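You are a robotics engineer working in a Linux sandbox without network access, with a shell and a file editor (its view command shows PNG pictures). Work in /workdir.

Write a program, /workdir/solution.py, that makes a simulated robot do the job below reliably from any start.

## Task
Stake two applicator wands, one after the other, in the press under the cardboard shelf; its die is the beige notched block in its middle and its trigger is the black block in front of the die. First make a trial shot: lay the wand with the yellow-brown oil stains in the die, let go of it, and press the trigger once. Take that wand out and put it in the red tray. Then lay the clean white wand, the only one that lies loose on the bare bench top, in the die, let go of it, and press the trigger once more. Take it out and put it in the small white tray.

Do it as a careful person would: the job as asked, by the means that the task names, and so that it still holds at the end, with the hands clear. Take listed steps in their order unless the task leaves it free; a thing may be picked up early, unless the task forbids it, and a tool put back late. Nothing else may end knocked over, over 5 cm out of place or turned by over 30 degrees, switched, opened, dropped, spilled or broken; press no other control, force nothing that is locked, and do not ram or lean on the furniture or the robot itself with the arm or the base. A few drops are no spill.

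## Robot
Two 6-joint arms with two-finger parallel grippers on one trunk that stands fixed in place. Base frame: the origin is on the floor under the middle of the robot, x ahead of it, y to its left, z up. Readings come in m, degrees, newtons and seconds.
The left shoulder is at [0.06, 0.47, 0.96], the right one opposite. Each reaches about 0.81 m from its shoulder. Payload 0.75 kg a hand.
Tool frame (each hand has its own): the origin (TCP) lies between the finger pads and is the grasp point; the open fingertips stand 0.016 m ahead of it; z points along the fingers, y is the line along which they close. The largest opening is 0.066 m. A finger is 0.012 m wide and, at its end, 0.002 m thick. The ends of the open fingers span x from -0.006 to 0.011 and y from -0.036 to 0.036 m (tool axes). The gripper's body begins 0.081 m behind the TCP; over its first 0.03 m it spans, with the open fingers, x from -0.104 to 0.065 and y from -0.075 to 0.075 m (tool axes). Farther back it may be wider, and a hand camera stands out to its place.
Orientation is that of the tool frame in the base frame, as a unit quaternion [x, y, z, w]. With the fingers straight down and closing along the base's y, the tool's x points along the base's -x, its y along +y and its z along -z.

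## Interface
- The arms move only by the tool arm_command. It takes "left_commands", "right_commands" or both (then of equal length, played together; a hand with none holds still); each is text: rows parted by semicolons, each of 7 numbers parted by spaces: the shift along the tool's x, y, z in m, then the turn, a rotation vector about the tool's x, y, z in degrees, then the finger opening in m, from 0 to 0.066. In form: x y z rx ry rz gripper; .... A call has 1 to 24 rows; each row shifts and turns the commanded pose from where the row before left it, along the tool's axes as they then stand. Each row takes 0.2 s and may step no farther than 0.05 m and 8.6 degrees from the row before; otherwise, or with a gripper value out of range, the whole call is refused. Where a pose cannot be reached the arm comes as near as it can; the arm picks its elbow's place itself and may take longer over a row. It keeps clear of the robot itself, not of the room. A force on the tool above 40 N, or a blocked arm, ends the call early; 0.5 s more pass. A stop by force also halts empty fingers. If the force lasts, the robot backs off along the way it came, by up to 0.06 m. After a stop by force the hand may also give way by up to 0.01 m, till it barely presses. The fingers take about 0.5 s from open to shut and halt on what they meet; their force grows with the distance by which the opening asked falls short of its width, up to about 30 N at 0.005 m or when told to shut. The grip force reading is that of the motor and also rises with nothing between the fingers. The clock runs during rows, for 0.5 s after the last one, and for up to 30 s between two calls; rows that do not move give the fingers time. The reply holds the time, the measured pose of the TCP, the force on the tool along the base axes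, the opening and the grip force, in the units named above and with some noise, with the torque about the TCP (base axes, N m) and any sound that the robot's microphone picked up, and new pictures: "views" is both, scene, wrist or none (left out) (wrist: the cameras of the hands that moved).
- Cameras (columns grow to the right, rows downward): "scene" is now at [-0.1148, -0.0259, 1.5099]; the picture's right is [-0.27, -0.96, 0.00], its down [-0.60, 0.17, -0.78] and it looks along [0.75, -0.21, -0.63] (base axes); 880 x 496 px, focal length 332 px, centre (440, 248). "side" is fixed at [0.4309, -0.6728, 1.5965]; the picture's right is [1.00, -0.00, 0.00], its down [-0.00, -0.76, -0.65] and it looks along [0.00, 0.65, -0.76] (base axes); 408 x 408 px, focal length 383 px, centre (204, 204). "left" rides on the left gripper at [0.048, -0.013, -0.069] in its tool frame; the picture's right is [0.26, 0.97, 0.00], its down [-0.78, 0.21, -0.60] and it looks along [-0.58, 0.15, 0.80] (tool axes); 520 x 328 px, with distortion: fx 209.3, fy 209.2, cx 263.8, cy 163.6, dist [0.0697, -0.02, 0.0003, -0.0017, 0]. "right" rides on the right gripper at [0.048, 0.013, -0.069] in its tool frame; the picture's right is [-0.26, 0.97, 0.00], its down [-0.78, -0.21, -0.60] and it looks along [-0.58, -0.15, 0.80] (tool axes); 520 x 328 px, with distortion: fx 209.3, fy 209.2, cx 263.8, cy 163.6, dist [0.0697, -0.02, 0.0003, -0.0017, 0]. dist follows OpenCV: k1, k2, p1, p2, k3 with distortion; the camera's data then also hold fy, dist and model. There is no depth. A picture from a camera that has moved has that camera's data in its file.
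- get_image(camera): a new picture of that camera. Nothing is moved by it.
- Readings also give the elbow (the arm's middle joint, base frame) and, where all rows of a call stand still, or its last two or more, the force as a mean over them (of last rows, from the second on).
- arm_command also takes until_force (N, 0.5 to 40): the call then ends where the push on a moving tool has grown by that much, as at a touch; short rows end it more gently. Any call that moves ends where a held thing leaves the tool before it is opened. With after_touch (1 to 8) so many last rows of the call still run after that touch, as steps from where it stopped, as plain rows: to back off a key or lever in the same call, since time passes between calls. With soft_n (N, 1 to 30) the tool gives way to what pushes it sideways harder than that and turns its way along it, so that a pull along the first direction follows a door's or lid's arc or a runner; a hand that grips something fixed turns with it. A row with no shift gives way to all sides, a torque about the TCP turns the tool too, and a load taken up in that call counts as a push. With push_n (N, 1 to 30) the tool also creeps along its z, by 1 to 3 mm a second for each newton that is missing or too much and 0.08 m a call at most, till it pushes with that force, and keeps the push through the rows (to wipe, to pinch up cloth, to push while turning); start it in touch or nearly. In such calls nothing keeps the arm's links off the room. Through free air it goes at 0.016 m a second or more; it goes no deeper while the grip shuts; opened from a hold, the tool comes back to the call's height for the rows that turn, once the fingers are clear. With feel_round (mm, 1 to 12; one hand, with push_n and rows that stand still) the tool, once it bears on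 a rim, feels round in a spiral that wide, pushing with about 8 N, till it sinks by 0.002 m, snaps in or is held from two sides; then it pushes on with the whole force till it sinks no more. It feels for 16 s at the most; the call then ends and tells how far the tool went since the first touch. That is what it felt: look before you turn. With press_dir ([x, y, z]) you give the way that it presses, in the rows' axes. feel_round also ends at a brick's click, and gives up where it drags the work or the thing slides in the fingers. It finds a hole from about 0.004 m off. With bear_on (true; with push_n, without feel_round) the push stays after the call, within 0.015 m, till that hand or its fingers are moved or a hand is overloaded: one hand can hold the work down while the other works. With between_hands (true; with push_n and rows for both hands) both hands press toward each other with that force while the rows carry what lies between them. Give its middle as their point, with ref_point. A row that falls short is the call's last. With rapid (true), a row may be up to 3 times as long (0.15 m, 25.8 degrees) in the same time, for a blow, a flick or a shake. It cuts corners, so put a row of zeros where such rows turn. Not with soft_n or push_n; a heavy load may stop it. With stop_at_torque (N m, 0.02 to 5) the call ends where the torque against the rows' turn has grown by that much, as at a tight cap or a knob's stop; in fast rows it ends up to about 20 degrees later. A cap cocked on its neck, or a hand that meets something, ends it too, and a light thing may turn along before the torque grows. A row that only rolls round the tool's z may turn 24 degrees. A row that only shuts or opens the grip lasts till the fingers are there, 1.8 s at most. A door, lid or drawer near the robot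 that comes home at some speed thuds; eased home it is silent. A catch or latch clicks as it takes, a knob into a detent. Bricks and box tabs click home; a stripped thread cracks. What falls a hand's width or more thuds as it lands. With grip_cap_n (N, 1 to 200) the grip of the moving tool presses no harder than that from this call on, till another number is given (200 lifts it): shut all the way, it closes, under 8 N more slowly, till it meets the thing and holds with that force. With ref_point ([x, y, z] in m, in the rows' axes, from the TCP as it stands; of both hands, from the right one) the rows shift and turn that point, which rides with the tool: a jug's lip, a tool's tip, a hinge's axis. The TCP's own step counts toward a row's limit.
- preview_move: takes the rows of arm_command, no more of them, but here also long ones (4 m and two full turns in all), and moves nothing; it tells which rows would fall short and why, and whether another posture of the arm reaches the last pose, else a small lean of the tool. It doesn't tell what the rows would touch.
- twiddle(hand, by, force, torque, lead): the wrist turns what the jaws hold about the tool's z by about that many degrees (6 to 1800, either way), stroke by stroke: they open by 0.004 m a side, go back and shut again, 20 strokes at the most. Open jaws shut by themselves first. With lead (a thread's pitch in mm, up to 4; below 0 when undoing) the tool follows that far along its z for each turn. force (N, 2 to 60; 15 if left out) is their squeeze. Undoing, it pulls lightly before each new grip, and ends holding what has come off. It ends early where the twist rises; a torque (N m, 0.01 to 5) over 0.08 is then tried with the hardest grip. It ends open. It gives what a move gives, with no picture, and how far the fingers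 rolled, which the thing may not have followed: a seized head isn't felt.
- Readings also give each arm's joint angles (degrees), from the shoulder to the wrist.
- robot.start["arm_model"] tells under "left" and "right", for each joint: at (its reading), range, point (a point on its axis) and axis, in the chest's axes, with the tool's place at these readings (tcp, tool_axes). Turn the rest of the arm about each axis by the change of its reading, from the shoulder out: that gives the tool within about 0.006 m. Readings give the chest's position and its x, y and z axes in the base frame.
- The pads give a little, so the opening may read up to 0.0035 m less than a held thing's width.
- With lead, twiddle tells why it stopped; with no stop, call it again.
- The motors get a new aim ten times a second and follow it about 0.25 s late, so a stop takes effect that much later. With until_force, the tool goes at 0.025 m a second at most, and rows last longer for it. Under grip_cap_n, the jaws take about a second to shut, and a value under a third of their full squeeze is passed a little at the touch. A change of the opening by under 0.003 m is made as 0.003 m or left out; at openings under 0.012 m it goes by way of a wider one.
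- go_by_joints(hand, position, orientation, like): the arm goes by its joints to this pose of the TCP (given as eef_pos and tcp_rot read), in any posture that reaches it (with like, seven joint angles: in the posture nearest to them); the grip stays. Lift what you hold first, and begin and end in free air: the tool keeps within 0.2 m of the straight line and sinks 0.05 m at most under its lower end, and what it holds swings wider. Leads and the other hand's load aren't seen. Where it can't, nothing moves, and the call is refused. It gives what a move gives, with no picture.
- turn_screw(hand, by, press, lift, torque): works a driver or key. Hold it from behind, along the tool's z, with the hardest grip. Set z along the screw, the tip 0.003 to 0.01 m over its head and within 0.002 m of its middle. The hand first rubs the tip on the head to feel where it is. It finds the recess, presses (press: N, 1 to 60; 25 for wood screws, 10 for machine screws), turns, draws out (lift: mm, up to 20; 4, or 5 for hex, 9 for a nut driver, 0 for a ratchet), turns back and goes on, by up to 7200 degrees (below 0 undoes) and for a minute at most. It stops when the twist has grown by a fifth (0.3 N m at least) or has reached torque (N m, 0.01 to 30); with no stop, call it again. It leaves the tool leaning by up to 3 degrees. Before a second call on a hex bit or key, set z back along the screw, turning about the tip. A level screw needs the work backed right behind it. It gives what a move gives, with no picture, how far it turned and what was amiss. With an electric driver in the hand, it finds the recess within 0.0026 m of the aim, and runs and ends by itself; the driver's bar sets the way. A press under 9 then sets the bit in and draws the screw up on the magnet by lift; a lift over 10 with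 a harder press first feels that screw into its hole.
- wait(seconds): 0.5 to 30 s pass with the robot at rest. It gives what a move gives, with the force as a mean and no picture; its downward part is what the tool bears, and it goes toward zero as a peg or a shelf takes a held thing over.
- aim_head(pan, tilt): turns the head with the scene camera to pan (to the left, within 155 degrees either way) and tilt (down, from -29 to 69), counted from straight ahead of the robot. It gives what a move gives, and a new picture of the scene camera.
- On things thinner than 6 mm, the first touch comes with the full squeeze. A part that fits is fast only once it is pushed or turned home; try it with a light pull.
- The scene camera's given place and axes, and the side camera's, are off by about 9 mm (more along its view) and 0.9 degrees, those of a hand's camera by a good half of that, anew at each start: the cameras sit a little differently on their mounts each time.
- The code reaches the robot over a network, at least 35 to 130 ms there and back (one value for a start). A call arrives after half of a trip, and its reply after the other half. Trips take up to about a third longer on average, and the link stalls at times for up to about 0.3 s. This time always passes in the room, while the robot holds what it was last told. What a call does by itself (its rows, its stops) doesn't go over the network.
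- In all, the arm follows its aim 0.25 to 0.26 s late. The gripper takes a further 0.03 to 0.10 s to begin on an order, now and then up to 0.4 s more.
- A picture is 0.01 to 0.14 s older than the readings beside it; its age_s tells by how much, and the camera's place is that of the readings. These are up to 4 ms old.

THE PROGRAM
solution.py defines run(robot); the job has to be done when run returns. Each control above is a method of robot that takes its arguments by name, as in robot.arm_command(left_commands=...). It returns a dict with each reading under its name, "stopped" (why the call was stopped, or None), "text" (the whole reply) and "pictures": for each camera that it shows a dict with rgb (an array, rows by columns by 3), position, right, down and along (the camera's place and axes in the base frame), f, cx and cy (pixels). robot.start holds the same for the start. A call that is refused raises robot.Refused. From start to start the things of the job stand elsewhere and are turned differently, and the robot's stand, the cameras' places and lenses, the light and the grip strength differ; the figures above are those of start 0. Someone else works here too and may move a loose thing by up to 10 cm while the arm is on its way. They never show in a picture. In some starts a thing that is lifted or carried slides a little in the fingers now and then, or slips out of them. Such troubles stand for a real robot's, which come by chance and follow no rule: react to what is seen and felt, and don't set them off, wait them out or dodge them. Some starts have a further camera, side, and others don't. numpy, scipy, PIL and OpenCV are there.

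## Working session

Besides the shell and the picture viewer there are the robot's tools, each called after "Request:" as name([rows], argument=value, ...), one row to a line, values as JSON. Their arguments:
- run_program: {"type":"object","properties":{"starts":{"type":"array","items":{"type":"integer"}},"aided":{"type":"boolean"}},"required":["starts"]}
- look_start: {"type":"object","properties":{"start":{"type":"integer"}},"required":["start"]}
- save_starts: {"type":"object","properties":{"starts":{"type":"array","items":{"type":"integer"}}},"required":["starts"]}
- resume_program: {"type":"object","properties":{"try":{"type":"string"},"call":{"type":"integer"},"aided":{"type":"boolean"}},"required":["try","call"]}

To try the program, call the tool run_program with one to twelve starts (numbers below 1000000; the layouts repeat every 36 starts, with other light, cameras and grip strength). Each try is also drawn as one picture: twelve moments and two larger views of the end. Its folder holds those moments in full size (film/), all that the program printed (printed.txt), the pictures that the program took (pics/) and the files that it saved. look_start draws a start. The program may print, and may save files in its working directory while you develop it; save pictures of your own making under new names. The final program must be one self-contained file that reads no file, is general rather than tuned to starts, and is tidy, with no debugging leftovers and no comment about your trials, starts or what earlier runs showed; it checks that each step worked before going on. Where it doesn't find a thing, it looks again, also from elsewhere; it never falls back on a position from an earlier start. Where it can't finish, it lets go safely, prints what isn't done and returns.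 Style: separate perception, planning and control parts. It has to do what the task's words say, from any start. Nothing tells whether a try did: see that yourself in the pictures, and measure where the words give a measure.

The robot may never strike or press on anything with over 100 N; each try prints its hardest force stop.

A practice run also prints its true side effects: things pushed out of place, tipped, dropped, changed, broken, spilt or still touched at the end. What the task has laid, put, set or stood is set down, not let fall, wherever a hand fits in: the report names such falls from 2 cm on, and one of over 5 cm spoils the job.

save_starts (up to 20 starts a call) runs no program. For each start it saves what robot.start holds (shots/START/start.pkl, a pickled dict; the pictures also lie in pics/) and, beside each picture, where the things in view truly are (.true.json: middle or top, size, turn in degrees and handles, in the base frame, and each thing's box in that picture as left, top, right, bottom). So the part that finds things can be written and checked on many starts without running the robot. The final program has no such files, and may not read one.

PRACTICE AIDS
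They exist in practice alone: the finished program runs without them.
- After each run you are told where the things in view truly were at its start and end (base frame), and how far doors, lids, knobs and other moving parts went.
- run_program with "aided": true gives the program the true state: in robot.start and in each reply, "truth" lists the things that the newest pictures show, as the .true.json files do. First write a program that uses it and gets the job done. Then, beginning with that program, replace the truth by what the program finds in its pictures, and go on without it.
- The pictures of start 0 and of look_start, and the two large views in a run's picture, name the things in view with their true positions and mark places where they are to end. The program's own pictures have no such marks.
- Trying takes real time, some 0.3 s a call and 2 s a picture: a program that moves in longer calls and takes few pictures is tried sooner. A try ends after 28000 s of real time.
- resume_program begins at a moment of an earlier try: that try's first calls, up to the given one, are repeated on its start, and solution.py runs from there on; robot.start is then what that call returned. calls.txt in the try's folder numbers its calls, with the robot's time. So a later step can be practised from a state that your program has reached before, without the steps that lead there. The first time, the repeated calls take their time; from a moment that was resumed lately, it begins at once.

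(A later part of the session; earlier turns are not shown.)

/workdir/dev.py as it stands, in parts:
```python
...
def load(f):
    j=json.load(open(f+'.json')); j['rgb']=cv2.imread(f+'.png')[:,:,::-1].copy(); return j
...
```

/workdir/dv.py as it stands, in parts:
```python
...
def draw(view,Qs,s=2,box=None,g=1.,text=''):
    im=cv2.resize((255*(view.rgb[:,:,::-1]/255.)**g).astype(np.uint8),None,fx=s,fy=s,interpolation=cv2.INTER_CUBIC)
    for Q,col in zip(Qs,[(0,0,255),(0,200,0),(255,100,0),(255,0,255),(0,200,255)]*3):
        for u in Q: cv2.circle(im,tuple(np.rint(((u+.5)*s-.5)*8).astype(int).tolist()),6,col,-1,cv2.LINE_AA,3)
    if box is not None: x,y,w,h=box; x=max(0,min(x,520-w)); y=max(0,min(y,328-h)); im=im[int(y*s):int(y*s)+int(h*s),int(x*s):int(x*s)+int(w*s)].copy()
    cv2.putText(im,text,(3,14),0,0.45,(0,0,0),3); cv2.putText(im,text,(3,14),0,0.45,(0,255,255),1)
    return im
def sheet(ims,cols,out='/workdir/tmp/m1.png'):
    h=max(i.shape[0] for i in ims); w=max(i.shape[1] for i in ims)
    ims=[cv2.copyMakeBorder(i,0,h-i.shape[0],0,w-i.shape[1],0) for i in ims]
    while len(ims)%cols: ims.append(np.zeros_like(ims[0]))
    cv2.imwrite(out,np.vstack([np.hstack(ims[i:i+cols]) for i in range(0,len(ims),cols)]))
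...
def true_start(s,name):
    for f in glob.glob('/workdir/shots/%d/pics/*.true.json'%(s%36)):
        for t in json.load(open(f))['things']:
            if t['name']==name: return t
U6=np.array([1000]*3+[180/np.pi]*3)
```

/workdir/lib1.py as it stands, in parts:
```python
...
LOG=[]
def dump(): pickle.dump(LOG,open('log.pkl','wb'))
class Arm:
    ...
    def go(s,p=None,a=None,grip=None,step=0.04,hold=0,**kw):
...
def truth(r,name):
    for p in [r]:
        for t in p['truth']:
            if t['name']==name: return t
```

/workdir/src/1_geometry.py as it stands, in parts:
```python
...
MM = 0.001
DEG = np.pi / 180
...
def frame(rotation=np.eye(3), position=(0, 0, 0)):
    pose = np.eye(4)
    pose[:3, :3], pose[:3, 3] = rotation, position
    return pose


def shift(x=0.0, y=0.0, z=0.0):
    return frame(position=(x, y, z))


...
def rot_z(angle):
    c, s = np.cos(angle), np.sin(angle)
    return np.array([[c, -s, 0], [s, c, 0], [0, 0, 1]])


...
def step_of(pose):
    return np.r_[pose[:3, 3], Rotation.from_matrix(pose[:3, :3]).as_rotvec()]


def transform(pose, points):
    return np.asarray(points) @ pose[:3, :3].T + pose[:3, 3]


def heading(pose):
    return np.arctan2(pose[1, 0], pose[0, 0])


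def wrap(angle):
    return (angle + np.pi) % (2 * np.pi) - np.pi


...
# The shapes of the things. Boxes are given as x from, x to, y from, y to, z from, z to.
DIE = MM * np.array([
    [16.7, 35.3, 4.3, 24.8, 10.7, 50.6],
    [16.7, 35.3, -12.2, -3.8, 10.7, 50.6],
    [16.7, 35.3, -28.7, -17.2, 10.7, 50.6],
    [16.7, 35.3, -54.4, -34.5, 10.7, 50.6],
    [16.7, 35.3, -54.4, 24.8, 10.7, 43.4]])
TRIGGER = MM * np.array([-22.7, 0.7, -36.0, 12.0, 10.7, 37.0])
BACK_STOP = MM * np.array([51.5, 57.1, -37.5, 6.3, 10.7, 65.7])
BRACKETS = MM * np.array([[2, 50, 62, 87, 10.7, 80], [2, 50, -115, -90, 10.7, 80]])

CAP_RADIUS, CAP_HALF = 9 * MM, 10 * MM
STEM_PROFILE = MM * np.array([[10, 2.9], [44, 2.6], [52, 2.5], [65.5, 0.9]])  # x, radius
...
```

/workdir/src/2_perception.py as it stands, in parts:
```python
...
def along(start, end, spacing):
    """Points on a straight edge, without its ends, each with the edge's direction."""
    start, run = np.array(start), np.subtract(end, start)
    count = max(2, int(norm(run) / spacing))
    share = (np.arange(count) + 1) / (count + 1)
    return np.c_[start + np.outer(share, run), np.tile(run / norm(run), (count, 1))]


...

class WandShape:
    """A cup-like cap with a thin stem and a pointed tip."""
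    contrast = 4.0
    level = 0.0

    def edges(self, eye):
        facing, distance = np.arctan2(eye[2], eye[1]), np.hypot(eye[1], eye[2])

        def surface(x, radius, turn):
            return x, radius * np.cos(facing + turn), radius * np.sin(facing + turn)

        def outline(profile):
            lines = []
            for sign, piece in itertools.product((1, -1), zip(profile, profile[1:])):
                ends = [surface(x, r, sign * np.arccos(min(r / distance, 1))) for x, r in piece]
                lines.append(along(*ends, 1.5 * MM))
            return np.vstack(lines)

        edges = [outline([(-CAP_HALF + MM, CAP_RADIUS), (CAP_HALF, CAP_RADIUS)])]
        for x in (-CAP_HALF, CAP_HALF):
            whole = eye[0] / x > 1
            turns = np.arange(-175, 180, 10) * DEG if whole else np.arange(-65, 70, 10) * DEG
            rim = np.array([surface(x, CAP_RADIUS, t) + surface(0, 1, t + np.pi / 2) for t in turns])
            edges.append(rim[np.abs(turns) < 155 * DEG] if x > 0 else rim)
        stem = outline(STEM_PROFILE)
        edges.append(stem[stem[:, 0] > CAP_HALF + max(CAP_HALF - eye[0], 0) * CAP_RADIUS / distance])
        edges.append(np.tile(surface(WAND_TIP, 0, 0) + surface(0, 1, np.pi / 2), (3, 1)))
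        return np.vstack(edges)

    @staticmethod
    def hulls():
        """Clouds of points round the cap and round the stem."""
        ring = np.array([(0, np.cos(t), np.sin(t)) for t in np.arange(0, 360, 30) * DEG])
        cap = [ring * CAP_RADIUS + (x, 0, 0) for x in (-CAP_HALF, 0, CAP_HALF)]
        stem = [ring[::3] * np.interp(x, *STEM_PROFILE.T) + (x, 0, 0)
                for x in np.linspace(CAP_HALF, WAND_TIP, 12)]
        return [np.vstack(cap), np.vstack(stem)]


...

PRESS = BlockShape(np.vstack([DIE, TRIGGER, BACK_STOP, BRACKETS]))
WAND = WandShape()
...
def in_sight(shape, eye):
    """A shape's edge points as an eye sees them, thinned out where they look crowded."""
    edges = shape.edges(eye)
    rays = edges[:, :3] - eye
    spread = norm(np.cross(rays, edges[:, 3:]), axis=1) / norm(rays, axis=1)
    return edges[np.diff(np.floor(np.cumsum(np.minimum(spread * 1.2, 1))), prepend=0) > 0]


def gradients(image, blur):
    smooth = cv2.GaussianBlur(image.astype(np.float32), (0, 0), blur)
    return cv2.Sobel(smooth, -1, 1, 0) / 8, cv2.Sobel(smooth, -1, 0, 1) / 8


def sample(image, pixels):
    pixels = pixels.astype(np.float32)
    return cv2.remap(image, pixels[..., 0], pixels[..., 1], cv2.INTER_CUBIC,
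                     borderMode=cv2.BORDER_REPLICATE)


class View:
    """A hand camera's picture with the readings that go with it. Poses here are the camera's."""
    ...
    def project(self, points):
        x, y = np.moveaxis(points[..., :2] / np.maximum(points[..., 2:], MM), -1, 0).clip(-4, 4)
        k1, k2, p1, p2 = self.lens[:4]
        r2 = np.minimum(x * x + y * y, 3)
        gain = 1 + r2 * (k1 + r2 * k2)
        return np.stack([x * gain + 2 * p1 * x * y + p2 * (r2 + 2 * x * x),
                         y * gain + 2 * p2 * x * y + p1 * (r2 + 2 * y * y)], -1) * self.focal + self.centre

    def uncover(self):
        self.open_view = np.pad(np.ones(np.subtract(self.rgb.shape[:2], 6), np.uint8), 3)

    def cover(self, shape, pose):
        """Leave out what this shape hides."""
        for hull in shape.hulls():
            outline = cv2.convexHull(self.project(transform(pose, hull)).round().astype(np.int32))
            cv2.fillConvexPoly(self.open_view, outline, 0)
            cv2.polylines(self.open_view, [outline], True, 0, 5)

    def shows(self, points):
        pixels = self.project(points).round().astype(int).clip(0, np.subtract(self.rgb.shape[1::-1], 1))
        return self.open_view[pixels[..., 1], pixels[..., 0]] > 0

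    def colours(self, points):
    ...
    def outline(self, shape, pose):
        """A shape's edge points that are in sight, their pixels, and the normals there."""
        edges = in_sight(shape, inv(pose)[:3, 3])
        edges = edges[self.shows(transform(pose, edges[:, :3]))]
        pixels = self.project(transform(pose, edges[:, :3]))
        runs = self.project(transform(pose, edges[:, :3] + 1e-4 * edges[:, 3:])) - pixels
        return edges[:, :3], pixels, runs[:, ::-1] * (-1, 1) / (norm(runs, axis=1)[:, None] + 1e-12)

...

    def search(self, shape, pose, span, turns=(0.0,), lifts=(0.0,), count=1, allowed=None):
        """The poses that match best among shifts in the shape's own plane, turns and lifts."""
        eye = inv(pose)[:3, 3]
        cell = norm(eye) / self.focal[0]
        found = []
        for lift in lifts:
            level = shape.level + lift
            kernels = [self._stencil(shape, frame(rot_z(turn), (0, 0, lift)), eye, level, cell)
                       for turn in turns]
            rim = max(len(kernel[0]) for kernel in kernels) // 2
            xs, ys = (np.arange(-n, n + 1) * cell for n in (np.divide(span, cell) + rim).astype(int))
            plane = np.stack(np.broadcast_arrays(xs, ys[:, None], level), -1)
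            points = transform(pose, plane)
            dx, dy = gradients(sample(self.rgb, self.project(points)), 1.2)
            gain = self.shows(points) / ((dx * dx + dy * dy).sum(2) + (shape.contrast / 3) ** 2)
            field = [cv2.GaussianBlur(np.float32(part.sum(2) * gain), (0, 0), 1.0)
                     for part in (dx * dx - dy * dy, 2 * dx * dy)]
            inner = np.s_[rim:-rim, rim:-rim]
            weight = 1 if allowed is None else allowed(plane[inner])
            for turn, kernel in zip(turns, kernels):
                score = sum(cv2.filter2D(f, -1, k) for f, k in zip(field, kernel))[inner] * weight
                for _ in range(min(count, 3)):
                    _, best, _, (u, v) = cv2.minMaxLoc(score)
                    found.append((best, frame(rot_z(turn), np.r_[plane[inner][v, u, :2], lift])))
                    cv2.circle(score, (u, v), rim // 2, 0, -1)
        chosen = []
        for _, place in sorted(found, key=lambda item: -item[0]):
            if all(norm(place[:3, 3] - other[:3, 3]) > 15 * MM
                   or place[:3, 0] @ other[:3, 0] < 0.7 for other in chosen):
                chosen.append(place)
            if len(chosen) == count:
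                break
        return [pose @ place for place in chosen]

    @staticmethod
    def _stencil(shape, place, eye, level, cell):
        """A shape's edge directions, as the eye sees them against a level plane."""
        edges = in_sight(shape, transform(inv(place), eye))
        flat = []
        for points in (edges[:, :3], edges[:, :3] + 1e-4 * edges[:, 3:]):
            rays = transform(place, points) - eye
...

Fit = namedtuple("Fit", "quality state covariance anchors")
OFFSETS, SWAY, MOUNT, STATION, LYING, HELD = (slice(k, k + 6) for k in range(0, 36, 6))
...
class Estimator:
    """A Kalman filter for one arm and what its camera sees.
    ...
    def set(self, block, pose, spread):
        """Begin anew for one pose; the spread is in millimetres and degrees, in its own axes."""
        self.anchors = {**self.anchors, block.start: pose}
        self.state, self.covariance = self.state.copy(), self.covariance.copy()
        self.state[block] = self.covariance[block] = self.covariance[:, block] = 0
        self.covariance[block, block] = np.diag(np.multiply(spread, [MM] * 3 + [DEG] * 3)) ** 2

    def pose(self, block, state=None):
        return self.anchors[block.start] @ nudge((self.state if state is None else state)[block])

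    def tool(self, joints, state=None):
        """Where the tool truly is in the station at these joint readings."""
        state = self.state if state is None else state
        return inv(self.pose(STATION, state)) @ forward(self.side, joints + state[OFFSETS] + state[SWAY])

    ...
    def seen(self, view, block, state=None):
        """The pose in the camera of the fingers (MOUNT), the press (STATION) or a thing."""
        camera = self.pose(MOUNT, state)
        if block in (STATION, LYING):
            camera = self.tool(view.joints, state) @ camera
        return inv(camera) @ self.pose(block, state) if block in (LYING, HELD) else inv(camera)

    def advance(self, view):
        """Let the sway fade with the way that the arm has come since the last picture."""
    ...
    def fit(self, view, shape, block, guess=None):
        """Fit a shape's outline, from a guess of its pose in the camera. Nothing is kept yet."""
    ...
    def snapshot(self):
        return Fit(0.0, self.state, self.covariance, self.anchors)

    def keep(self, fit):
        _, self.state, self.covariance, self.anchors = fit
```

```bash
cd /workdir; python3 - <<'E'
s=open('src/1_geometry.py').read()
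a=s.index('DIE = MM'); b=s.index('CAP_RADIUS, CAP_HALF')
s=s[:a]+'''DIE = MM * np.array([
    [16.8, 34.9, 4.0, 24.5, 10.4, 51.0],
    [16.8, 34.9, -12.7, -4.0, 10.4, 51.0],
    [16.8, 34.9, -29.0, -17.2, 10.4, 51.0],
    [16.8, 34.9, -54.5, -34.6, 10.4, 51.0],
    [16.8, 34.9, -54.5, 24.5, 10.4, 44.1]])
TRIGGER = MM * np.array([-23.1, 1.5, -35.9, 12.0, 10.4, 37.0])
BACK_STOP = MM * np.array([51.3, 57.1, -37.6, 5.7, 11.2, 66.0])
BRACKETS = MM * np.array([[4.5, 51.5, 62.4, 85.7, 12.1, 78.3], [4.5, 51.5, -115.9, -91.8, 12.1, 78.3]])

'''+s[b:]
open('src/1_geometry.py','w').write(s)
s=open('src/2_perception.py').read()
a=s.index('    def search(self'); b=s.index('    @staticmethod\n    def _stencil')
s=s[:a]+'''    def search(self, shape, pose, span, turns=(0.0,), lifts=(0.0,), count=1, allowed=None):
        """The poses that match best among shifts in the shape's own plane, turns and lifts."""
        tiles = np.ceil(np.divide(span, 0.25 * norm(pose[:3, 3]))).astype(int)
        half = np.divide(span, tiles)
        found = []
        for i, j, lift in itertools.product(*(range(1 - n, n, 2) for n in tiles), lifts):
            found += self._search_tile(shape, pose, np.r_[half * (i, j), lift], half, turns, allowed)
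        chosen = []
        for _, place in sorted(found, key=lambda item: -item[0]):
            if len(chosen) < count and all(norm(place[:2, 3] - other[:2, 3]) > 10 * MM
                                           or place[:3, 0] @ other[:3, 0] < 0.8 for other in chosen):
                chosen.append(place)
        return [pose @ place for place in chosen]

    def _search_tile(self, shape, pose, middle, half, turns, allowed):
        """Slide stencils of the outline over a part of the picture, redrawn as from above."""
        eye = inv(pose)[:3, 3] - middle
        if transform(pose, middle)[2] < 0.4 * norm(eye):
            return []
        cell = norm(eye) / self.focal[0]
        stencils = [self._stencil(shape, rot_z(turn), eye, cell) for turn in turns]
        rim = max(stencil.shape[1] for stencil in stencils) // 2
        xs, ys = (np.arange(-n, n + 1) * cell for n in (half / cell + rim + 1).astype(int))
        plane = np.stack(np.broadcast_arrays(xs, ys[:, None], shape.level), -1) + middle
        inner = np.s_[rim:-rim, rim:-rim]
        usable = 1 if allowed is None else allowed(plane[inner])
        if not np.any(usable):
            return []
        points = transform(pose, plane)
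        dx, dy = gradients(sample(self.rgb, self.project(points)), 1.2)
        gain = self.shows(points) / ((dx * dx + dy * dy).sum(2) + (shape.contrast / 3) ** 2)
        field = [cv2.GaussianBlur(np.float32(part.sum(2) * gain), (0, 0), 1.0)
                 for part in (dx * dx - dy * dy, 2 * dx * dy)]
        found = []
        for turn, stencil in zip(turns, stencils):
            score = sum(cv2.filter2D(f, -1, s) for f, s in zip(field, stencil))[inner] * usable
            _, best, _, (u, v) = cv2.minMaxLoc(score)
            if best > 0:
                found.append((best, frame(rot_z(turn), plane[inner][v, u] - (0, 0, shape.level))))
        return found

    @staticmethod
    def _stencil(shape, rotation, eye, cell):
        """A shape's edge directions, as the eye sees them against the shape's level plane."""
        edges = in_sight(shape, eye @ rotation)
        flat = []
        for points in (edges[:, :3], edges[:, :3] + 1e-4 * edges[:, 3:]):
            rays = points @ rotation.T - eye
            flat.append((eye + rays * ((shape.level - eye[2]) / rays[:, 2:]))[:, :2] / cell)
        doubled = 2 * np.arctan2(*(flat[1] - flat[0]).T[::-1])
        cells = flat[0].clip(-250, 250).round().astype(int)
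        rim = np.abs(cells).max()
        stencil = np.zeros((2, 2 * rim + 1, 2 * rim + 1), np.float32)
        for layer, part in zip(stencil, (np.cos(doubled), np.sin(doubled))):
            np.add.at(layer, (cells[:, 1] + rim, cells[:, 0] + rim), -part / len(edges))
        return stencil


'''+s[s.index('Fit = namedtuple'):]
open('src/2_perception.py','w').write(s)
E
cat > t1.py <<'E'
from dv import *
ims=[]; DATA=[]
for s in (0,4,11):
  L=pickle.load(open('runs/007_start%d/log.pkl'%s,'rb')); st=pickle.load(open('shots/%d/start.pkl'%s,'rb'))
  goal=np.array(true_start(s,'middle press die')['top']); org=goal-[0,0,.037]
  for side in ('right','left'):
    est=Estimator(side,st); E=[e for e in L if side in e['r'].get('pictures',{})]
    w=true_start(s,'oil-stained wand' if side=='right' else 'applicator wand'); H=(w['yaw']-90)*DEG
    cap=np.array(w['centre'])-.017*np.array([np.cos(H),np.sin(H),0])-org; have=False
    for k,e in enumerate(E):
        t0=time.time(); v=View(e['r'],side); est.advance(v); msg=''
        if v.fingers.opening>.06:
            g=v.search(v.fingers,est.seen(v,MOUNT),(.016,.016),lifts=np.arange(-16,17,4)*MM)[0] if k==0 else None
            f=est.fit(v,v.fingers,MOUNT,g); msg+='fing %.2f '%f.quality
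            if f.quality>.4: est.keep(f)
        v.cover(v.fingers,est.seen(v,MOUNT)); before=est.tool(v.joints)
        if e['tag']=='press':
            if k==0:
                est.set(STATION,shift(.5,0,.75),(100,100,5,.1,.1,1))
                G=v.search(PRESS,est.seen(v,STATION),(.12,.18),turns=np.array([-5,0,5])*DEG,lifts=(-.02,0,.02),count=3)
            else: G=v.search(PRESS,est.seen(v,STATION),(.012,.012),lifts=(-.004,0,.004))
            F=[est.fit(v,PRESS,STATION,g) for g in G]; est.keep(max(F,key=lambda f:f.quality)); msg+='press '+str(np.array([f.quality for f in F]))
            print(s,side,k,msg,step_of(inv(before)@est.tool(v.joints))*U6,'%.1fs'%(time.time()-t0))
        else:
            plane=shift(.03,-.33 if side=='right' else .33,.009); c=inv(est.tool(v.joints)@est.pose(MOUNT))
            if not have: G=v.search(WAND,c@plane,(.09,.12),turns=np.arange(0,360,6)*DEG,count=4,allowed=lambda p:(abs(p[...,1]+plane[1,3]+.013)>.24)&(p[...,0]+plane[0,3]>-.06))
            else: G=v.search(WAND,est.seen(v,LYING),(.015,.015),turns=np.array([-4,0,4])*DEG,lifts=(-.005,0,.005))
            F=[]
            for g in G:
                snap=est.snapshot()
                if not have: p=inv(c)@g; est.set(LYING,p,(10,10,.3,.1,.5,10))
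                F.append(est.fit(v,WAND,LYING,g)); est.keep(snap)
            msg+='wand '+str(np.array([f.quality for f in F])); f=max(F,key=lambda f:f.quality) if F else snap
            if f.quality>.45:
                est.keep(f); have=True; p=est.pose(LYING); msg+=' err %s %.1f'%((p[:3,3]-cap)*1000,wrap(heading(p)-H)/DEG)
                uv=v.outline(WAND,est.seen(v,LYING))[1]; m=uv.mean(0); DATA.append((v,est.seen(v,LYING)))
                if s<5: ims.append(draw(v,[uv],2,(m[0]-60,m[1]-70,120,140),text='%d %s %d'%(s,side,k)))
            print(s,side,k,msg,step_of(inv(before)@est.tool(v.joints))*U6,'%.1fs'%(time.time()-t0))
    print('  off',np.degrees(est.state[OFFSETS]),'station',(est.pose(STATION)[:3,3]-org)*1000)
sheet(ims,8); pickle.dump([(v.__dict__|{'fingers':None},T) for v,T in DATA],open('tmp/wandviews.pkl','wb'))
E
python3 t1.py
```

```text
0 right 0 fing 0.98 press [0.5  0.78 0.35] [-839.07  168.24  258.56   -1.94   -1.08   -2.89] 2.3s
0 right 1 fing 0.94 press [0.72] [ 0.97 -1.48 -0.14  0.04  0.48 -0.5 ] 0.2s
0 right 2 press [0.73] [-0.19 -0.44  0.24  0.07 -0.03  0.04] 0.2s
0 right 3 press [0.77] [ 0.14  0.37  0.28 -0.03 -0.03  0.04] 0.1s
0 right 4 fing 0.97 wand [0.47 0.33 0.31 0.54] err [-41.69 -33.08  -0.  ] -177.6 [ 0.46  0.3   0.13 -0.03  0.01 -0.01] 1.4s
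0 right 5 fing 0.97 wand [0.28] [ 0.  0. -0. -0. -0. -0.] 0.1s
0 right 6 fing 0.94 wand [0.39] [ 0.  0.  0. -0.  0. -0.] 0.1s
0 right 7 fing 0.92 wand [0.25] [ 0. -0. -0.  0. -0. -0.] 0.2s
0 right 8 fing 0.83 wand [0.3] [ 0.  0.  0.  0. -0.  0.] 0.3s
0 right 9 fing 1.00 wand [0.28] [ 0.  0. -0. -0.  0.  0.] 0.2s
  off [-0.05  0.08 -0.41  1.46  2.1  -4.37] station [-7.81  4.4   2.14]
0 left 0 fing 0.95 press [0.76 0.46 0.37] [-830.92 -234.45  237.11   -0.9    -1.99   -1.22] 2.2s
0 left 1 fing 0.94 press [0.77] [-0.55 -0.33 -1.2  -0.09  0.35  0.24] 0.3s
0 left 2 press [0.8] [-0.15  0.31 -0.05 -0.14  0.09 -0.11] 0.3s
0 left 3 press [0.77] [ 0.61 -0.08  0.42 -0.05  0.03 -0.05] 0.2s
0 left 4 fing 0.94 wand [0.55 0.41 0.35 0.18] err [-1.21 -0.03 -0.  ] 4.3 [ 0.47  0.02 -0.19 -0.01  0.04 -0.01] 1.3s
0 left 5 fing 0.97 wand [0.49] err [-1.49 -0.29 -0.01] 3.7 [ 0.34 -0.09 -0.21 -0.01 -0.06 -0.24] 0.1s
0 left 6 fing 1.00 wand [0.67] err [-2.46 -0.3  -0.03] 2.4 [-0.99  0.17 -1.58 -0.15 -0.06 -0.81] 0.2s
0 left 7 fing 0.97 wand [0.88] err [-2.69 -0.85 -0.03] 2.1 [ 0.96 -0.61  0.45  0.23  0.02 -0.5 ] 0.1s
0 left 8 fing 0.94 wand [0.83] err [-2.47 -0.58 -0.04] 1.9 [-0.42 -1.05 -0.93  0.18  0.04 -0.3 ] 0.2s
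0 left 9 fing 1.00 wand [0.78] err [-1.78 -0.3  -0.03] 1.7 [-0.06 -0.97  1.13  0.01  0.2  -0.46] 0.3s
  off [ 0.64  0.01  0.33 -2.98 -1.64  1.1 ] station [ 1.2  -2.13 -4.14]
4 right 0 fing 0.95 press [0.75 0.52 0.36] [-826.24  259.44  240.71   -1.33   -2.59    1.99] 2.3s
4 right 1 fing 0.96 press [0.74] [ 0.82 -0.7  -0.13  0.16  0.29 -0.15] 0.2s
4 right 2 press [0.77] [ 0.14  0.22  0.01 -0.04  0.05  0.01] 0.2s
4 right 3 press [0.76] [-0.08 -0.4   0.45  0.    0.01  0.05] 0.2s
4 right 4 fing 0.97 wand [0.42 0.4  0.39 0.22] [ 0.  0.  0. -0. -0.  0.] 1.4s
4 right 5 fing 0.94 wand [0.52 0.37 0.66 0.46] err [ 47.13 -95.01   0.01] 124.9 [-0.51  0.25  0.77 -0.09 -0.06 -0.05] 1.5s
4 right 6 fing 0.96 wand [0.4] [ 0.  0.  0. -0.  0.  0.] 0.2s
4 right 7 fing 0.95 wand [0.17] [ 0.  0. -0. -0. -0.  0.] 0.2s
4 right 8 fing 0.85 wand [0.27] [ 0. -0. -0.  0.  0. -0.] 0.2s
4 right 9 fing 0.97 wand [0.] [ 0.  0. -0.  0.  0. -0.] 0.2s
  off [-0.56  0.25 -0.06  3.    0.83 -0.63] station [-7.49  6.17 -0.15]
4 left 0 fing 0.91 press [0.6  0.43 0.77] [-844.05 -130.08  263.46    0.08    1.54    3.91] 2.3s
4 left 1 fing 0.96 press [0.75] [-1.45  0.98 -0.81  0.16  0.18  0.2 ] 0.3s
4 left 2 press [0.79] [-1.27 -0.2   0.69 -0.01 -0.1   0.19] 0.5s
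4 left 3 press [0.76] [ 0.91 -0.74  0.69  0.1   0.13 -0.11] 0.3s
4 left 4 fing 0.98 wand [0.44 0.41 0.5  0.35] err [-55.92 -17.93   0.  ] 160.5 [-0.47  0.06  0.21  0.01 -0.06  0.01] 2.7s
4 left 5 fing 0.97 wand [0.52] err [-55.98 -16.29  -0.04] 160.8 [-0.33  2.71 -1.88 -0.33  0.13 -0.01] 0.3s
4 left 6 fing 1.00 wand [0.26] [-0. -0.  0.  0.  0.  0.] 0.4s
4 left 7 fing 0.84 wand [0.31] [ 0.  0.  0. -0. -0. -0.] 0.3s
4 left 8 fing 0.96 wand [0.19] [-0.  0.  0. -0.  0. -0.] 0.4s
4 left 9 fing 0.97 wand [0.15] [ 0. -0.  0.  0.  0.  0.] 0.7s
  off [ 0.18 -0.05  0.16  2.99 -0.19  1.86] station [ 5.79 12.12  1.8 ]
11 right 0 fing 0.96 press [0.74 0.22 0.36] [-888.47  108.99  238.33   -0.18   -0.9     0.02] 2.4s
11 right 1 fing 0.97 press [0.75] [ 0.71 -1.45  0.1  -0.05  0.4   0.03] 0.3s
11 right 2 press [0.82] [-0.08 -0.04 -0.14 -0.03 -0.03  0.04] 0.3s
11 right 3 press [0.76] [0.17 0.5  0.15 0.05 0.08 0.05] 0.2s
11 right 4 fing 0.95 wand [0.49 0.38 0.43 0.32] err [-4.54 26.81 -0.  ] 174.2 [ 0.39 -0.12 -0.16  0.03  0.05 -0.01] 1.9s
11 right 5 fing 0.92 wand [0.42] [ 0.  0.  0.  0. -0.  0.] 0.2s
11 right 6 fing 0.97 wand [0.43] [ 0.  0.  0. -0.  0.  0.] 0.2s
11 right 7 fing 0.96 wand [0.27] [ 0.  0.  0. -0. -0. -0.] 0.3s
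11 right 8 fing 0.82 wand [0.21] [ 0.  0. -0. -0.  0. -0.] 0.3s
11 right 9 fing 0.99 wand [0.36] [ 0.  0. -0. -0. -0.  0.] 0.3s
  off [-0.22 -0.15  0.2   1.41  0.3  -1.6 ] station [-5.24  3.08  1.76]
11 left 0 press [0.72 0.3  0.19] [-835.33 -294.62  273.42    1.29   -1.04   -2.24] 1.8s
11 left 1 fing 0.93 wand [0.54 0.33 0.2  0.39] err [-1.88  0.41 -0.01] 6.5 [ 1.2   0.19 -0.63 -0.05  0.1  -0.03] 2.0s
11 left 2 fing 0.93 wand [0.58] err [-1.88  0.78 -0.02] 6.2 [ 0.33  0.61 -0.84 -0.13 -0.03 -0.14] 0.2s
11 left 3 fing 0.99 wand [0.34] [ 0.  0.  0. -0. -0. -0.] 0.3s
11 left 4 fing 0.90 wand [0.42] [ 0.  0.  0. -0. -0.  0.] 0.2s
11 left 5 fing 0.99 wand [0.43] [ 0. -0.  0. -0.  0.  0.] 0.2s
11 left 6 fing 0.99 wand [0.34] [-0.  0.  0.  0. -0. -0.] 0.4s
  off [ 0.19  0.    0.12 -0.82  1.4  -1.82] station [-6.17  1.15 -1.37]
```

View /workdir/tmp/m1.png

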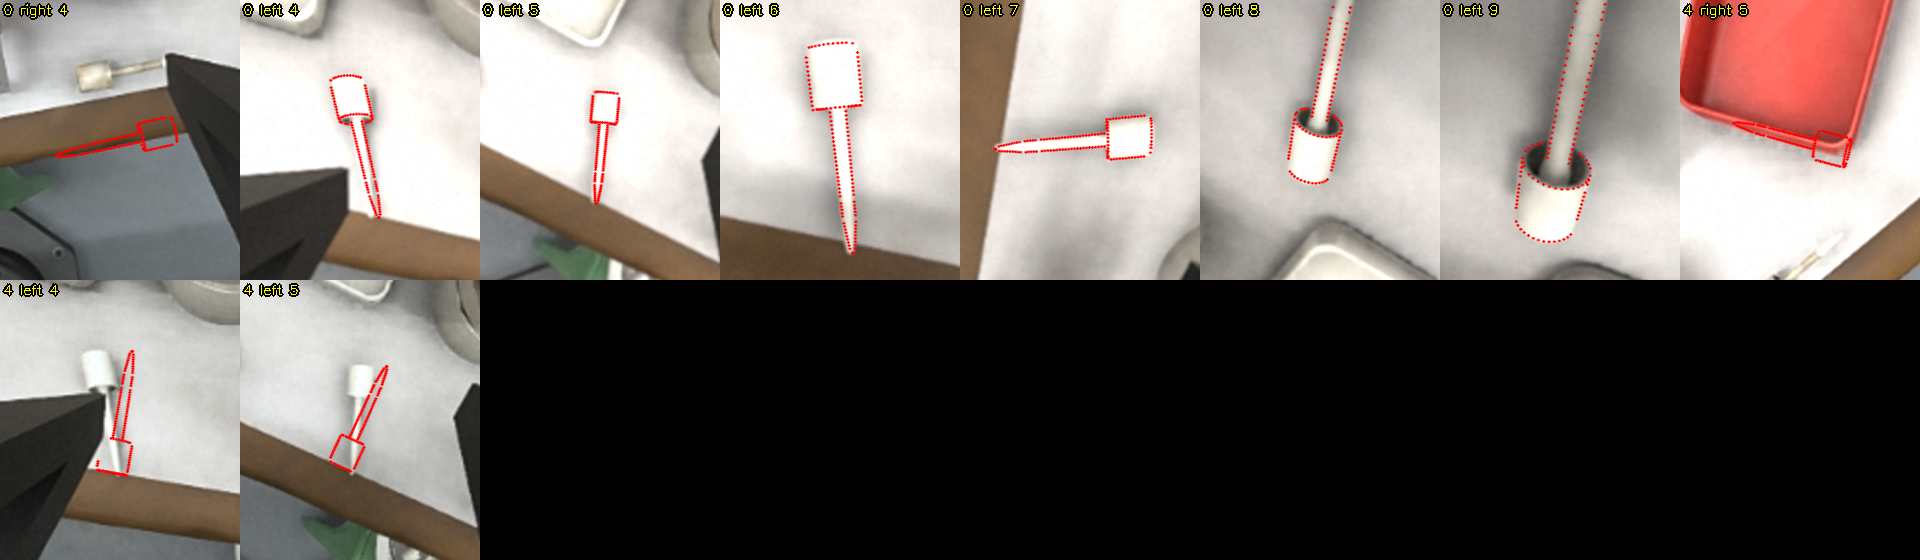

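```bash
cd /workdir; python3 - <<'E'
s=open('src/2_perception.py').read()
a=s.index('    def search(self'); b=s.index('Fit = namedtuple')
s=s[:a]+'''    def search(self, shape, pose, span, turns=(0.0,), lifts=(0.0,), count=1, match=edge_match,
               allowed=None):
        """The scores and poses of the best matches among shifts in the shape's plane, turns, lifts."""
        tiles = np.ceil(np.divide(span, 0.25 * norm(pose[:3, 3]))).astype(int)
        half = np.divide(span, tiles)
        found = []
        for i, j, lift in itertools.product(*(range(1 - n, n, 2) for n in tiles), lifts):
            found += self._search_tile(shape, pose, np.r_[half * (i, j), lift], half, turns, match, allowed)
        chosen = []
        for score, place in sorted(found, key=lambda item: -item[0]):
            if len(chosen) < count and all(norm(place[:2, 3] - other[:2, 3]) > 10 * MM
                                           or place[:3, 0] @ other[:3, 0] < 0.8 for _, other in chosen):
                chosen.append((score, place))
        return [(score, pose @ place) for score, place in chosen]

    def _search_tile(self, shape, pose, middle, half, turns, match, allowed):
        """Slide the outline over a part of the picture that is redrawn as from above."""
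        eye = inv(pose)[:3, 3] - middle
        if transform(pose, middle)[2] < 0.4 * norm(eye):
            return []
        cell = norm(eye) / self.focal[0]
        outlines = [flatten(shape, rot_z(turn), eye, cell) for turn in turns]
        rim = max(np.abs(cells).max() for _, cells, _ in outlines) + 1
        xs, ys = (np.arange(-n, n + 1) * cell for n in (half / cell + rim + 1).astype(int))
        plane = np.stack(np.broadcast_arrays(xs, ys[:, None], shape.level), -1) + middle
        places = plane[rim:-rim:2, rim:-rim:2] - (0, 0, shape.level)
        usable = self.shows(transform(pose, places), False) & (allowed is None or allowed(places))
        if not usable.any():
            return []
        points = transform(pose, plane)
        dx, dy = gradients(sample(self.rgb, self.project(points)) @ BRIGHT_AND_YELLOW, 1.3)
        gain = self.shows(points)[..., None] / np.sqrt(dx * dx + dy * dy + (shape.contrast / 3) ** 2)
        field = np.complex64((dx + 1j * dy) * gain)
        rows, columns = 2 * np.array(np.nonzero(usable)) + rim
        found = []
        for turn, (edge_points, cells, normals) in zip(turns, outlines):
            slopes = field[rows + cells[:, 1:], columns + cells[:, :1]] * normals.conj()[:, None, None]
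            scores = match(edge_points, slopes)
            found.append((scores.max(), frame(rot_z(turn), places[usable][scores.argmax()])))
        return found


'''+s[b:]
s=s.replace('''def gradients(image, blur):''','''def flatten(shape, rotation, eye, cell):
    """Some edge points of a turned shape, with the cells and normals (as complex numbers)
    at which the eye sees them against the shape's level plane."""
    edges = in_sight(shape, eye @ rotation)
    edges = edges[::1 + len(edges) // 130]
    flat = []
    for points in (edges[:, :3], edges[:, :3] + 1e-4 * edges[:, 3:]):
        rays = points @ rotation.T - eye
        flat.append((eye + rays * ((shape.level - eye[2]) / rays[:, 2:]))[:, :2] / cell)
    normals = np.exp(1j * np.angle((flat[1] - flat[0]) @ (1j, -1)))
    return edges, flat[0].clip(-250, 250).round().astype(int), np.complex64(normals)


def edge_match(edges, slopes):
    """How well the picture's slopes (by edge point, place and colour) lie across an outline."""
    return (slopes.real ** 2 - slopes.imag ** 2).mean(0).sum(1)


def wand_match(edges, slopes):
    """How well both a cap and a stem stand out on all sides, as brighter, darker or yellower."""
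    x, y = edges[:, 0], edges[:, 1]
    lengthwise = np.abs(edges[:, 3]) > 0.5
    on_cap, on_stem = lengthwise & (x < CAP_HALF), lengthwise & (x > CAP_HALF) & (x < 50 * MM)
    inward = slopes.real * np.where(lengthwise, 1, np.sign(x))[:, None, None]

    def stands_out(*parts):
        means = np.array([inward[part].sum(0) / max(part.sum(), 1) for part in parts])
        means = np.concatenate([means, -means[..., :1]], 2)
        return (means.min(0) + means.mean(0)).max(1).clip(0) / 2

    side = edges[:, 3] > 0
    rear = ~lengthwise & (x < 0) & (edges[:, 2] > 0)
    return np.sqrt(stands_out(on_cap & side, on_cap & ~side, rear) * stands_out(on_stem & side, on_stem & ~side))


def gradients(image, blur):''')
s=s.replace('''    x, y = edges[:, 0], edges[:, 1]
    lengthwise''','''    x = edges[:, 0]
    lengthwise''')
s=s.replace('''    def shows(self, points):
        pixels = self.project(points).round().astype(int).clip(0, np.subtract(self.rgb.shape[1::-1], 1))
        return self.open_view[pixels[..., 1], pixels[..., 0]] > 0
''','''    def shows(self, points, unhidden=True):
        pixels = self.project(points).round().astype(int)
        inside = ((pixels > 2) & (pixels < np.subtract(self.rgb.shape[1::-1], 3))).all(-1)
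        return inside & ~(unhidden & self.hidden[pixels[..., 1] * inside, pixels[..., 0] * inside].astype(bool))
''')
s=s.replace("self.open_view = np.pad(np.ones(np.subtract(self.rgb.shape[:2], 6), np.uint8), 3)","self.hidden = np.zeros(self.rgb.shape[:2], np.uint8)")
s=s.replace("cv2.fillConvexPoly(self.open_view, outline, 0)","cv2.fillConvexPoly(self.hidden, outline, 1)").replace("cv2.polylines(self.open_view, [outline], True, 0, 5)","cv2.polylines(self.hidden, [outline], True, 1, 5)")
s=s.replace("lines.append(along(*ends, 1.5 * MM))","lines.append(along(*ends[::sign], 1.5 * MM))")
s=s.replace('''PRESS = BlockShape''','''BRIGHT_AND_YELLOW = np.array([[0.33, 1.0], [0.34, 0.5], [0.33, -1.5]])
PRESS = BlockShape''')
s=s.replace('''class WandShape:
    """A cup-like cap with a thin stem and a pointed tip."""''','''class WandShape:
    """A cup-like cap with a thin stem and a pointed tip. The outline has the wand on its left."""''')
s=s.replace("rim = np.array([surface(x, CAP_RADIUS, t) + surface(0, 1, t + np.pi / 2) for t in turns])","rim = np.array([surface(x, CAP_RADIUS, t) + surface(0, -np.sign(x), t + np.pi / 2) for t in turns])")
s=s.replace("    inward = slopes.real * np.where(lengthwise, 1, np.sign(x))[:, None, None]\n","").replace("inward[part].sum(0)","slopes.real[part].sum(0)")
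open('src/2_perception.py','w').write(s)
t=open('t1.py').read()
t=t.replace("lifts=np.arange(-16,17,4)*MM)[0]","lifts=np.arange(-16,17,4)*MM)[0][1]").replace("for g in G]; est.keep","for _,g in G]; est.keep").replace("count=4,allowed","count=4,match=wand_match,allowed").replace("for g in G:\n","for _,g in G:\n").replace("msg+='wand '+","msg+=str(np.array([a for a,_ in G]))+' wand '+")
t=t.replace("            print(s,side,k,msg,step_of(inv(before)@est.tool(v.joints))*U6,'%.1fs'%(time.time()-t0))\n        else","            if k==0: print(s,side,k,msg,'%.1fs'%(time.time()-t0))\n        else")
open('t1.py','w').write(t)
E
python3 t1.py | cut -c1-150
```

```text
0 right 0 fing 0.98 press [0.51 0.28 0.22] 1.7s
0 right 4 fing 0.97 [0.81 0.76 0.72 0.69] wand [0.71 0.42 0.49 0.42] err [ 4.9 -6.   0. ] -1.0 [-0.39 -0.15  0.16  0.01 -0.03 -0.02] 1.3s
0 right 5 fing 0.96 [1.] wand [0.72] err [ 3.06 -8.3  -0.04] 0.0 [-4.   -3.2  -4.22  0.77 -0.25  0.03] 0.2s
0 right 6 fing 0.94 [1.11] wand [0.58] err [  3.49 -12.22  -0.09] -0.1 [-6.53 -2.79 -7.16  0.67 -1.02 -0.73] 0.2s
0 right 7 fing 0.91 [1.21] wand [0.46] err [  3.2  -11.38  -0.13] -0.2 [ 0.69 -2.96 -4.9   0.69 -0.14  0.03] 0.2s
0 right 8 fing 0.83 [1.1] wand [0.36] [-0.  0.  0. -0. -0.  0.] 0.2s
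0 right 9 fing 1.00 [1.05] wand [0.6] err [ 3.69 -9.1  -0.19] 0.0 [ 7.35 -0.21 -6.26  0.7   0.85  1.03] 0.2s
  off [-1.48 -0.64 -2.63 -0.08 -0.64 -6.16] station [18.23 12.89 30.34]
0 left 0 fing 0.95 press [0.35 0.76 0.75] 2.0s
0 left 4 fing 0.94 [0.86 0.81 0.8  0.77] wand [0.37 0.28 0.78 0.29] err [-1.7  -0.54  0.  ] 0.2 [ 0.1  -0.19  0.32  0.03 -0.01  0.  ] 1.2s
0 left 5 fing 0.97 [1.09] wand [0.79] err [-1.98 -0.69  0.01] 0.1 [-0.16 -0.34  0.57  0.07 -0.05 -0.01] 0.1s
0 left 6 fing 1.00 [1.39] wand [0.9] err [-0.61 -0.96 -0.01] 0.2 [ 0.46  0.82 -1.89 -0.11  0.16  0.06] 0.2s
0 left 7 fing 0.97 [1.16] wand [0.92] err [ 0.54 -1.19 -0.02] 0.2 [ 0.5   0.55 -0.37  0.07  0.17  0.16] 0.2s
0 left 8 fing 0.94 [1.2] wand [0.83] err [ 0.66 -0.87 -0.02] 0.3 [-0.17 -1.01 -1.05  0.14 -0.05  0.09] 0.2s
0 left 9 fing 1.00 [1.24] wand [0.82] err [ 0.17 -0.57 -0.02] 0.3 [ 0.59 -0.37  1.41 -0.02  0.16 -0.07] 0.2s
  off [ 0.52  0.22 -0.29 -2.85 -1.26  1.29] station [ 1.73 -3.57 -2.76]
4 right 0 fing 0.95 press [0.4  0.34 0.25] 1.8s
4 right 4 fing 0.97 [0.88 0.75 0.74 0.7 ] wand [0.4  0.26 0.65 0.44] err [ 4.34 -0.12 -0.02] 0.4 [ 1.64 -0.53 -1.27  0.11  0.16  0.05] 1.1s
4 right 5 fing 0.94 [0.91] wand [0.73] err [ 3.74 -0.79 -0.01] 0.4 [-0.32 -0.16  0.63 -0.01 -0.02 -0.  ] 0.1s
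4 right 6 fing 0.96 [1.21] wand [0.69] err [ 3.83 -2.1  -0.02] 0.2 [-1.41  0.21 -0.93  0.04 -0.15 -0.22] 0.1s
4 right 7 fing 0.95 [1.47] wand [0.71] err [ 4.37 -1.41 -0.05] 0.3 [ 0.87 -1.04 -2.84  0.24 -0.06  0.21] 0.1s
4 right 8 fing 0.86 [1.38] wand [0.62] err [ 4.34 -0.41 -0.06] 0.4 [ 1.6  -1.09 -0.38 -0.06  0.12  0.33] 0.1s
4 right 9 fing 0.97 [1.07] wand [0.72] err [ 4.29  0.07 -0.06] 0.3 [ 1.66 -0.52 -0.74  0.14  0.2  -0.15] 0.1s
  off [-1.11  0.26  0.26  2.82  0.07 -0.49] station [-4.47  3.28 -4.29]
4 left 0 fing 0.90 press [0.78 0.16 0.35] 1.4s
4 left 4 fing 0.98 [0.86 0.8  0.74 0.71] wand [0.44 0.51 0.3  0.29] err [47.04  4.18 -0.  ] 161.1 [ 0.11 -0.14 -0.02  0.02 -0.01  0.  ] 1.3s
4 left 5 fing 0.97 [0.75] wand [0.39] [-0.  0.  0.  0.  0. -0.] 0.1s
4 left 6 fing 0.99 [0.09] wand [0.24] [-0.  0.  0. -0.  0. -0.] 0.2s
4 left 7 fing 0.85 [0.75] wand [0.38] [ 0. -0. -0.  0. -0. -0.] 0.1s
4 left 8 fing 0.96 [0.67] wand [0.46] err [48.76  6.42  0.01] 160.7 [ 6.   -0.33  3.73 -0.4   0.92  0.37] 0.1s
4 left 9 fing 0.97 [0.63] wand [0.39] [ 0.  0.  0. -0.  0. -0.] 0.1s
  off [0.08 0.33 0.02 3.12 0.03 1.74] station [ 6.12 11.16  1.6 ]
11 right 0 fing 0.96 press [0.74 0.31 0.34] 1.7s
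11 right 4 fing 0.95 [0.85 0.85 0.8  0.74] wand [0.41 0.66 0.33 0.39] err [ 4.8  -0.33 -0.02] 0.0 [ 2.05 -0.31 -1.51  0.1   0.29  0.05] 0.9s
11 right 5 fing 0.93 [1.07] wand [0.7] err [ 4.   -0.43 -0.01] -0.0 [ 0.65 -0.16  0.7  -0.03  0.05  0.05] 0.1s
11 right 6 fing 0.97 [1.28] wand [0.64] err [ 3.74 -0.85 -0.02] -0.0 [-0.51 -0.55 -1.28  0.18 -0.04 -0.03] 0.1s
11 right 7 fing 0.96 [1.38] wand [0.67] err [ 4.44 -0.35 -0.05] 0.0 [ 1.01 -1.19 -2.74  0.27  0.14  0.14] 0.1s
11 right 8 fing 0.82 [1.44] wand [0.66] err [ 4.81  0.28 -0.07] 0.0 [ 0.96  0.26 -1.4  -0.01  0.03  0.01] 0.1s
11 right 9 fing 0.99 [1.35] wand [0.74] err [ 4.99  0.54 -0.08] -0.1 [ 2.18 -0.32 -1.53  0.13  0.34 -0.19] 0.1s
  off [-0.18 -0.35  0.3   1.16  0.14 -1.29] station [-6.03  2.98  0.32]
11 left 0 press [0.72 0.23 0.21] 1.0s
11 left 1 fing 0.93 [0.89 0.83 0.8  0.77] wand [0.69 0.4  0.21 0.26] err [-2.55 -1.4   0.  ] -1.6 [ 0.12 -0.2   0.65  0.03 -0.02  0.01] 0.8s
11 left 2 fing 0.93 [1.21] wand [0.77] err [-2.92 -1.43 -0.  ] -1.6 [-0.64 -0.19 -1.4  -0.06 -0.01 -0.03] 0.1s
11 left 3 fing 0.99 [1.4] wand [0.61] err [-2.56 -0.86  0.01] -1.3 [-1.47 -0.3   3.47  0.32 -0.34  0.32] 0.1s
11 left 4 fing 0.90 [1.46] wand [0.83] err [-0.62 -1.8   0.  ] -1.1 [ 0.33  1.36 -2.37 -0.13  0.11  0.3 ] 0.1s
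11 left 5 fing 0.99 [1.17] wand [0.77] err [-0.91 -1.8  -0.01] -0.9 [-0.36 -0.29 -1.29  0.1  -0.11  0.19] 0.1s
11 left 6 fing 0.99 [1.21] wand [0.83] err [-2.1  -1.86 -0.01] -0.7 [ 1.28  0.56 -0.78  0.08  0.13  0.16] 0.1s
  off [ 0.38  0.29 -0.69 -1.08  1.97 -1.07] station [-4.54  1.8   0.57]
```

```bash
cd /workdir; python3 - <<'E'
from dv import *
for s in range(36):
    g=np.array(true_start(s,'middle press die')['top']); o=[]
    for n in ('reject tray','weighing tray','oil-stained wand','applicator wand'):
        t=true_start(s,n); o.append('%4.0f %4.0f %4.0f'%(*((np.array(t['centre'])-g)[:2]*1000),t['yaw']) if t else '      -       ')
    print(s,g[:2]*1000,' | '.join(o if s<3 else o[:2]), end='\n' if s<3 or s%2==0 else '   ')
import collections
N={}
for s in range(36):
    g=np.array(true_start(s,'middle press die')['top'])
    for f in glob.glob('shots/%d/pics/*.true.json'%s):
        for t in json.load(open(f))['things']:
            if 'centre' in t and t['name'] not in('wand stem','flocked tip'): N.setdefault(t['name'],[]).append(np.r_[(np.array(t['centre'])-g+[0,0,.037])*1000,np.array(t.get('size',[0,0,0])+[0])[:3]*1000])
print()
for k,v in N.items(): v=np.array(v); print(k,len(v),np.median(v,0).round(),np.ptp(v[:,:2],axis=0).round())
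E
```

```text
0 [485. -43.]  109 -303  159 |  115  378    0 |  -20 -304    0 |   10  309  -71
1 [485. -43.]  173 -437   -9 |  115  378    0 |  -20 -304    0 |   10  309  -71
2 [535. -43.]  112 -441   63 |  115  378    0 |  -20 -304    0 |   10  309  -71
3 [535.   7.]  121 -415   82 |  115  378    0   4 [485.  57.]   99 -417  -56 |  137  364  180
5 [485. -43.]   67 -398  -83 |  115  378    0   6 [485.   7.]  117 -401  112 |  115  378    0
7 [485. -43.]  127 -348   72 |  115  378    0   8 [535. -43.]  179 -409  142 |  115  378    0
9 [485. -43.]   96 -358  -30 |  115  378    0   10 [485. -43.]   78 -387   98 |  115  378    0
11 [535. -93.]   77 -346   84 |  115  378    0   12 [485. -43.]   94 -394 -120 |  115  378    0
13 [535. -93.]   92 -301   -1 |  115  378    0   14 [485. -43.]  138 -392   64 |  133  369  174
15 [535.   7.]  181 -415   14 |  115  378    0   16 [485. -43.]   84 -331   93 |  115  378    0
17 [535.   7.]  147 -408  176 |  115  378    0   18 [485.   7.]   84 -422  -70 |  115  365 -179
19 [485. -43.]  150 -309   81 |  115  378    0   20 [535. -43.]  137 -438    8 |  115  378    0
21 [485. -43.]  132 -391   -3 |  115  378    0   22 [535. -43.]   74 -309  -77 |  115  378    0
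23 [485. -43.]   71 -443  -16 |  115  378    0   24 [485. -43.]  144 -376   39 |  115  378    0
25 [485. -43.]  178 -438  -86 |  115  378    0   26 [485.   7.]   76 -355   99 |  115  378    0
27 [485.   7.]  103 -406  -78 |  115  378    0   28 [485.   7.]   89 -435    9 |  167  368   -6
29 [485.   7.]   94 -337  -23 |  115  378    0   30 [535. -43.]   84 -407   80 |  115  378    0
31 [535. -93.]  109 -308  146 |  115  378    0   32 [535.   7.]   94 -431   80 |  115  378    0
33 [485.  57.]  140 -347 -167 |  115  378    0   34 [485. -43.]  122 -326  119 |  133  377    3
35 [535.   7.]  121 -380    4 |  115  378    0   
oil-stained wand 144 [ -20. -304.    9.   18.   18.   54.] [0. 0.]
middle press trigger 144 [-11. -12.  35.   0.   0.   0.] [0. 0.]
reject tray 144 [ 109. -393.   17.  150.  110.   35.] [114. 142.]
applicator wand 144 [ 10. 309.   9.  18.  18.  54.] [1. 0.]
weighing tray 144 [115. 378.  10. 125.  80.  20.] [52. 14.]
staking pin 208 [ 26. -79.  46.   0.   0.   0.] [  0. 133.]
masking tape roll 120 [119. 251.  53.  87.  85.  18.] [0. 0.]
wide tape roll 116 [118. 249.  22.  92.  90.  44.] [0. 0.]
square bottle cap 72 [  0. 420.  13.  31.  27.  26.] [0. 0.]
plastic bag 16 [246.  54. 162.   0.   0.   0.] [0. 0.]
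cardboard sheet 12 [252.  33. 135. 596. 358.   7.] [0. 4.]
middle press air lever 4 [ 251. -325.   44.    0.    0.    0.] [0. 0.]
```

```bash
cd /workdir; cat > body.py <<'E'

def run(robot):
    r=Arm(robot,'right'); l=Arm(robot,'left')
    o=np.array(truth(robot.start,'middle press die')['top'])-[0,0,0.037]
    LOG.append(dict(side='',tag='start',r=robot.start))
    V=dict(views='wrist',hold=1)
    l.go([0.30,0.40,1.08]); r.go([0.30,-0.40,1.08])
    for a,sg in ((r,-1),(l,1)):
        a.go([0.38,sg*0.22,1.0],(0,25,0))
        a.go([0.42,sg*0.04,0.96],(0,38,-sg*10),**V,tag='press')
        a.go(o+[-.045,sg*.01,0.115],(0,35,-sg*(30 if sg>0 and o[1]<-.07 else 20)),**V,tag='press')
        a.go(o+[-0.06,sg*.1,0.16],(0,35,-sg*10))
        if sg<0:
            a.go(o+[-0.08,-0.31,0.16],(0,35,0),**V,tag='bench')
            a.go(o+[0.02,-0.39,0.20],(-10,35,0),**V,tag='bench')
            a.go(o+[-0.02,-0.29,0.09],(-90,15,0),**V,tag='wand')
            a.go(o+[-0.05,-0.31,0.16],(-20,25,0))
        else:
            a.go(o+[-0.06,0.31,0.16],(0,35,0),**V,tag='bench')
            a.go(o+[0.02,0.40,0.19],(10,35,0),**V,tag='bench')
            a.go(o+[0.01,0.31,0.07],(19,15,0),**V,tag='wand')
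            a.go(o+[-0.03,0.31,0.16],(19,25,0))
        a.go([0.33,sg*0.36,1.05])
    dump()
E
cat lib1.py body.py > solution.py
```

```text
(no output)
```

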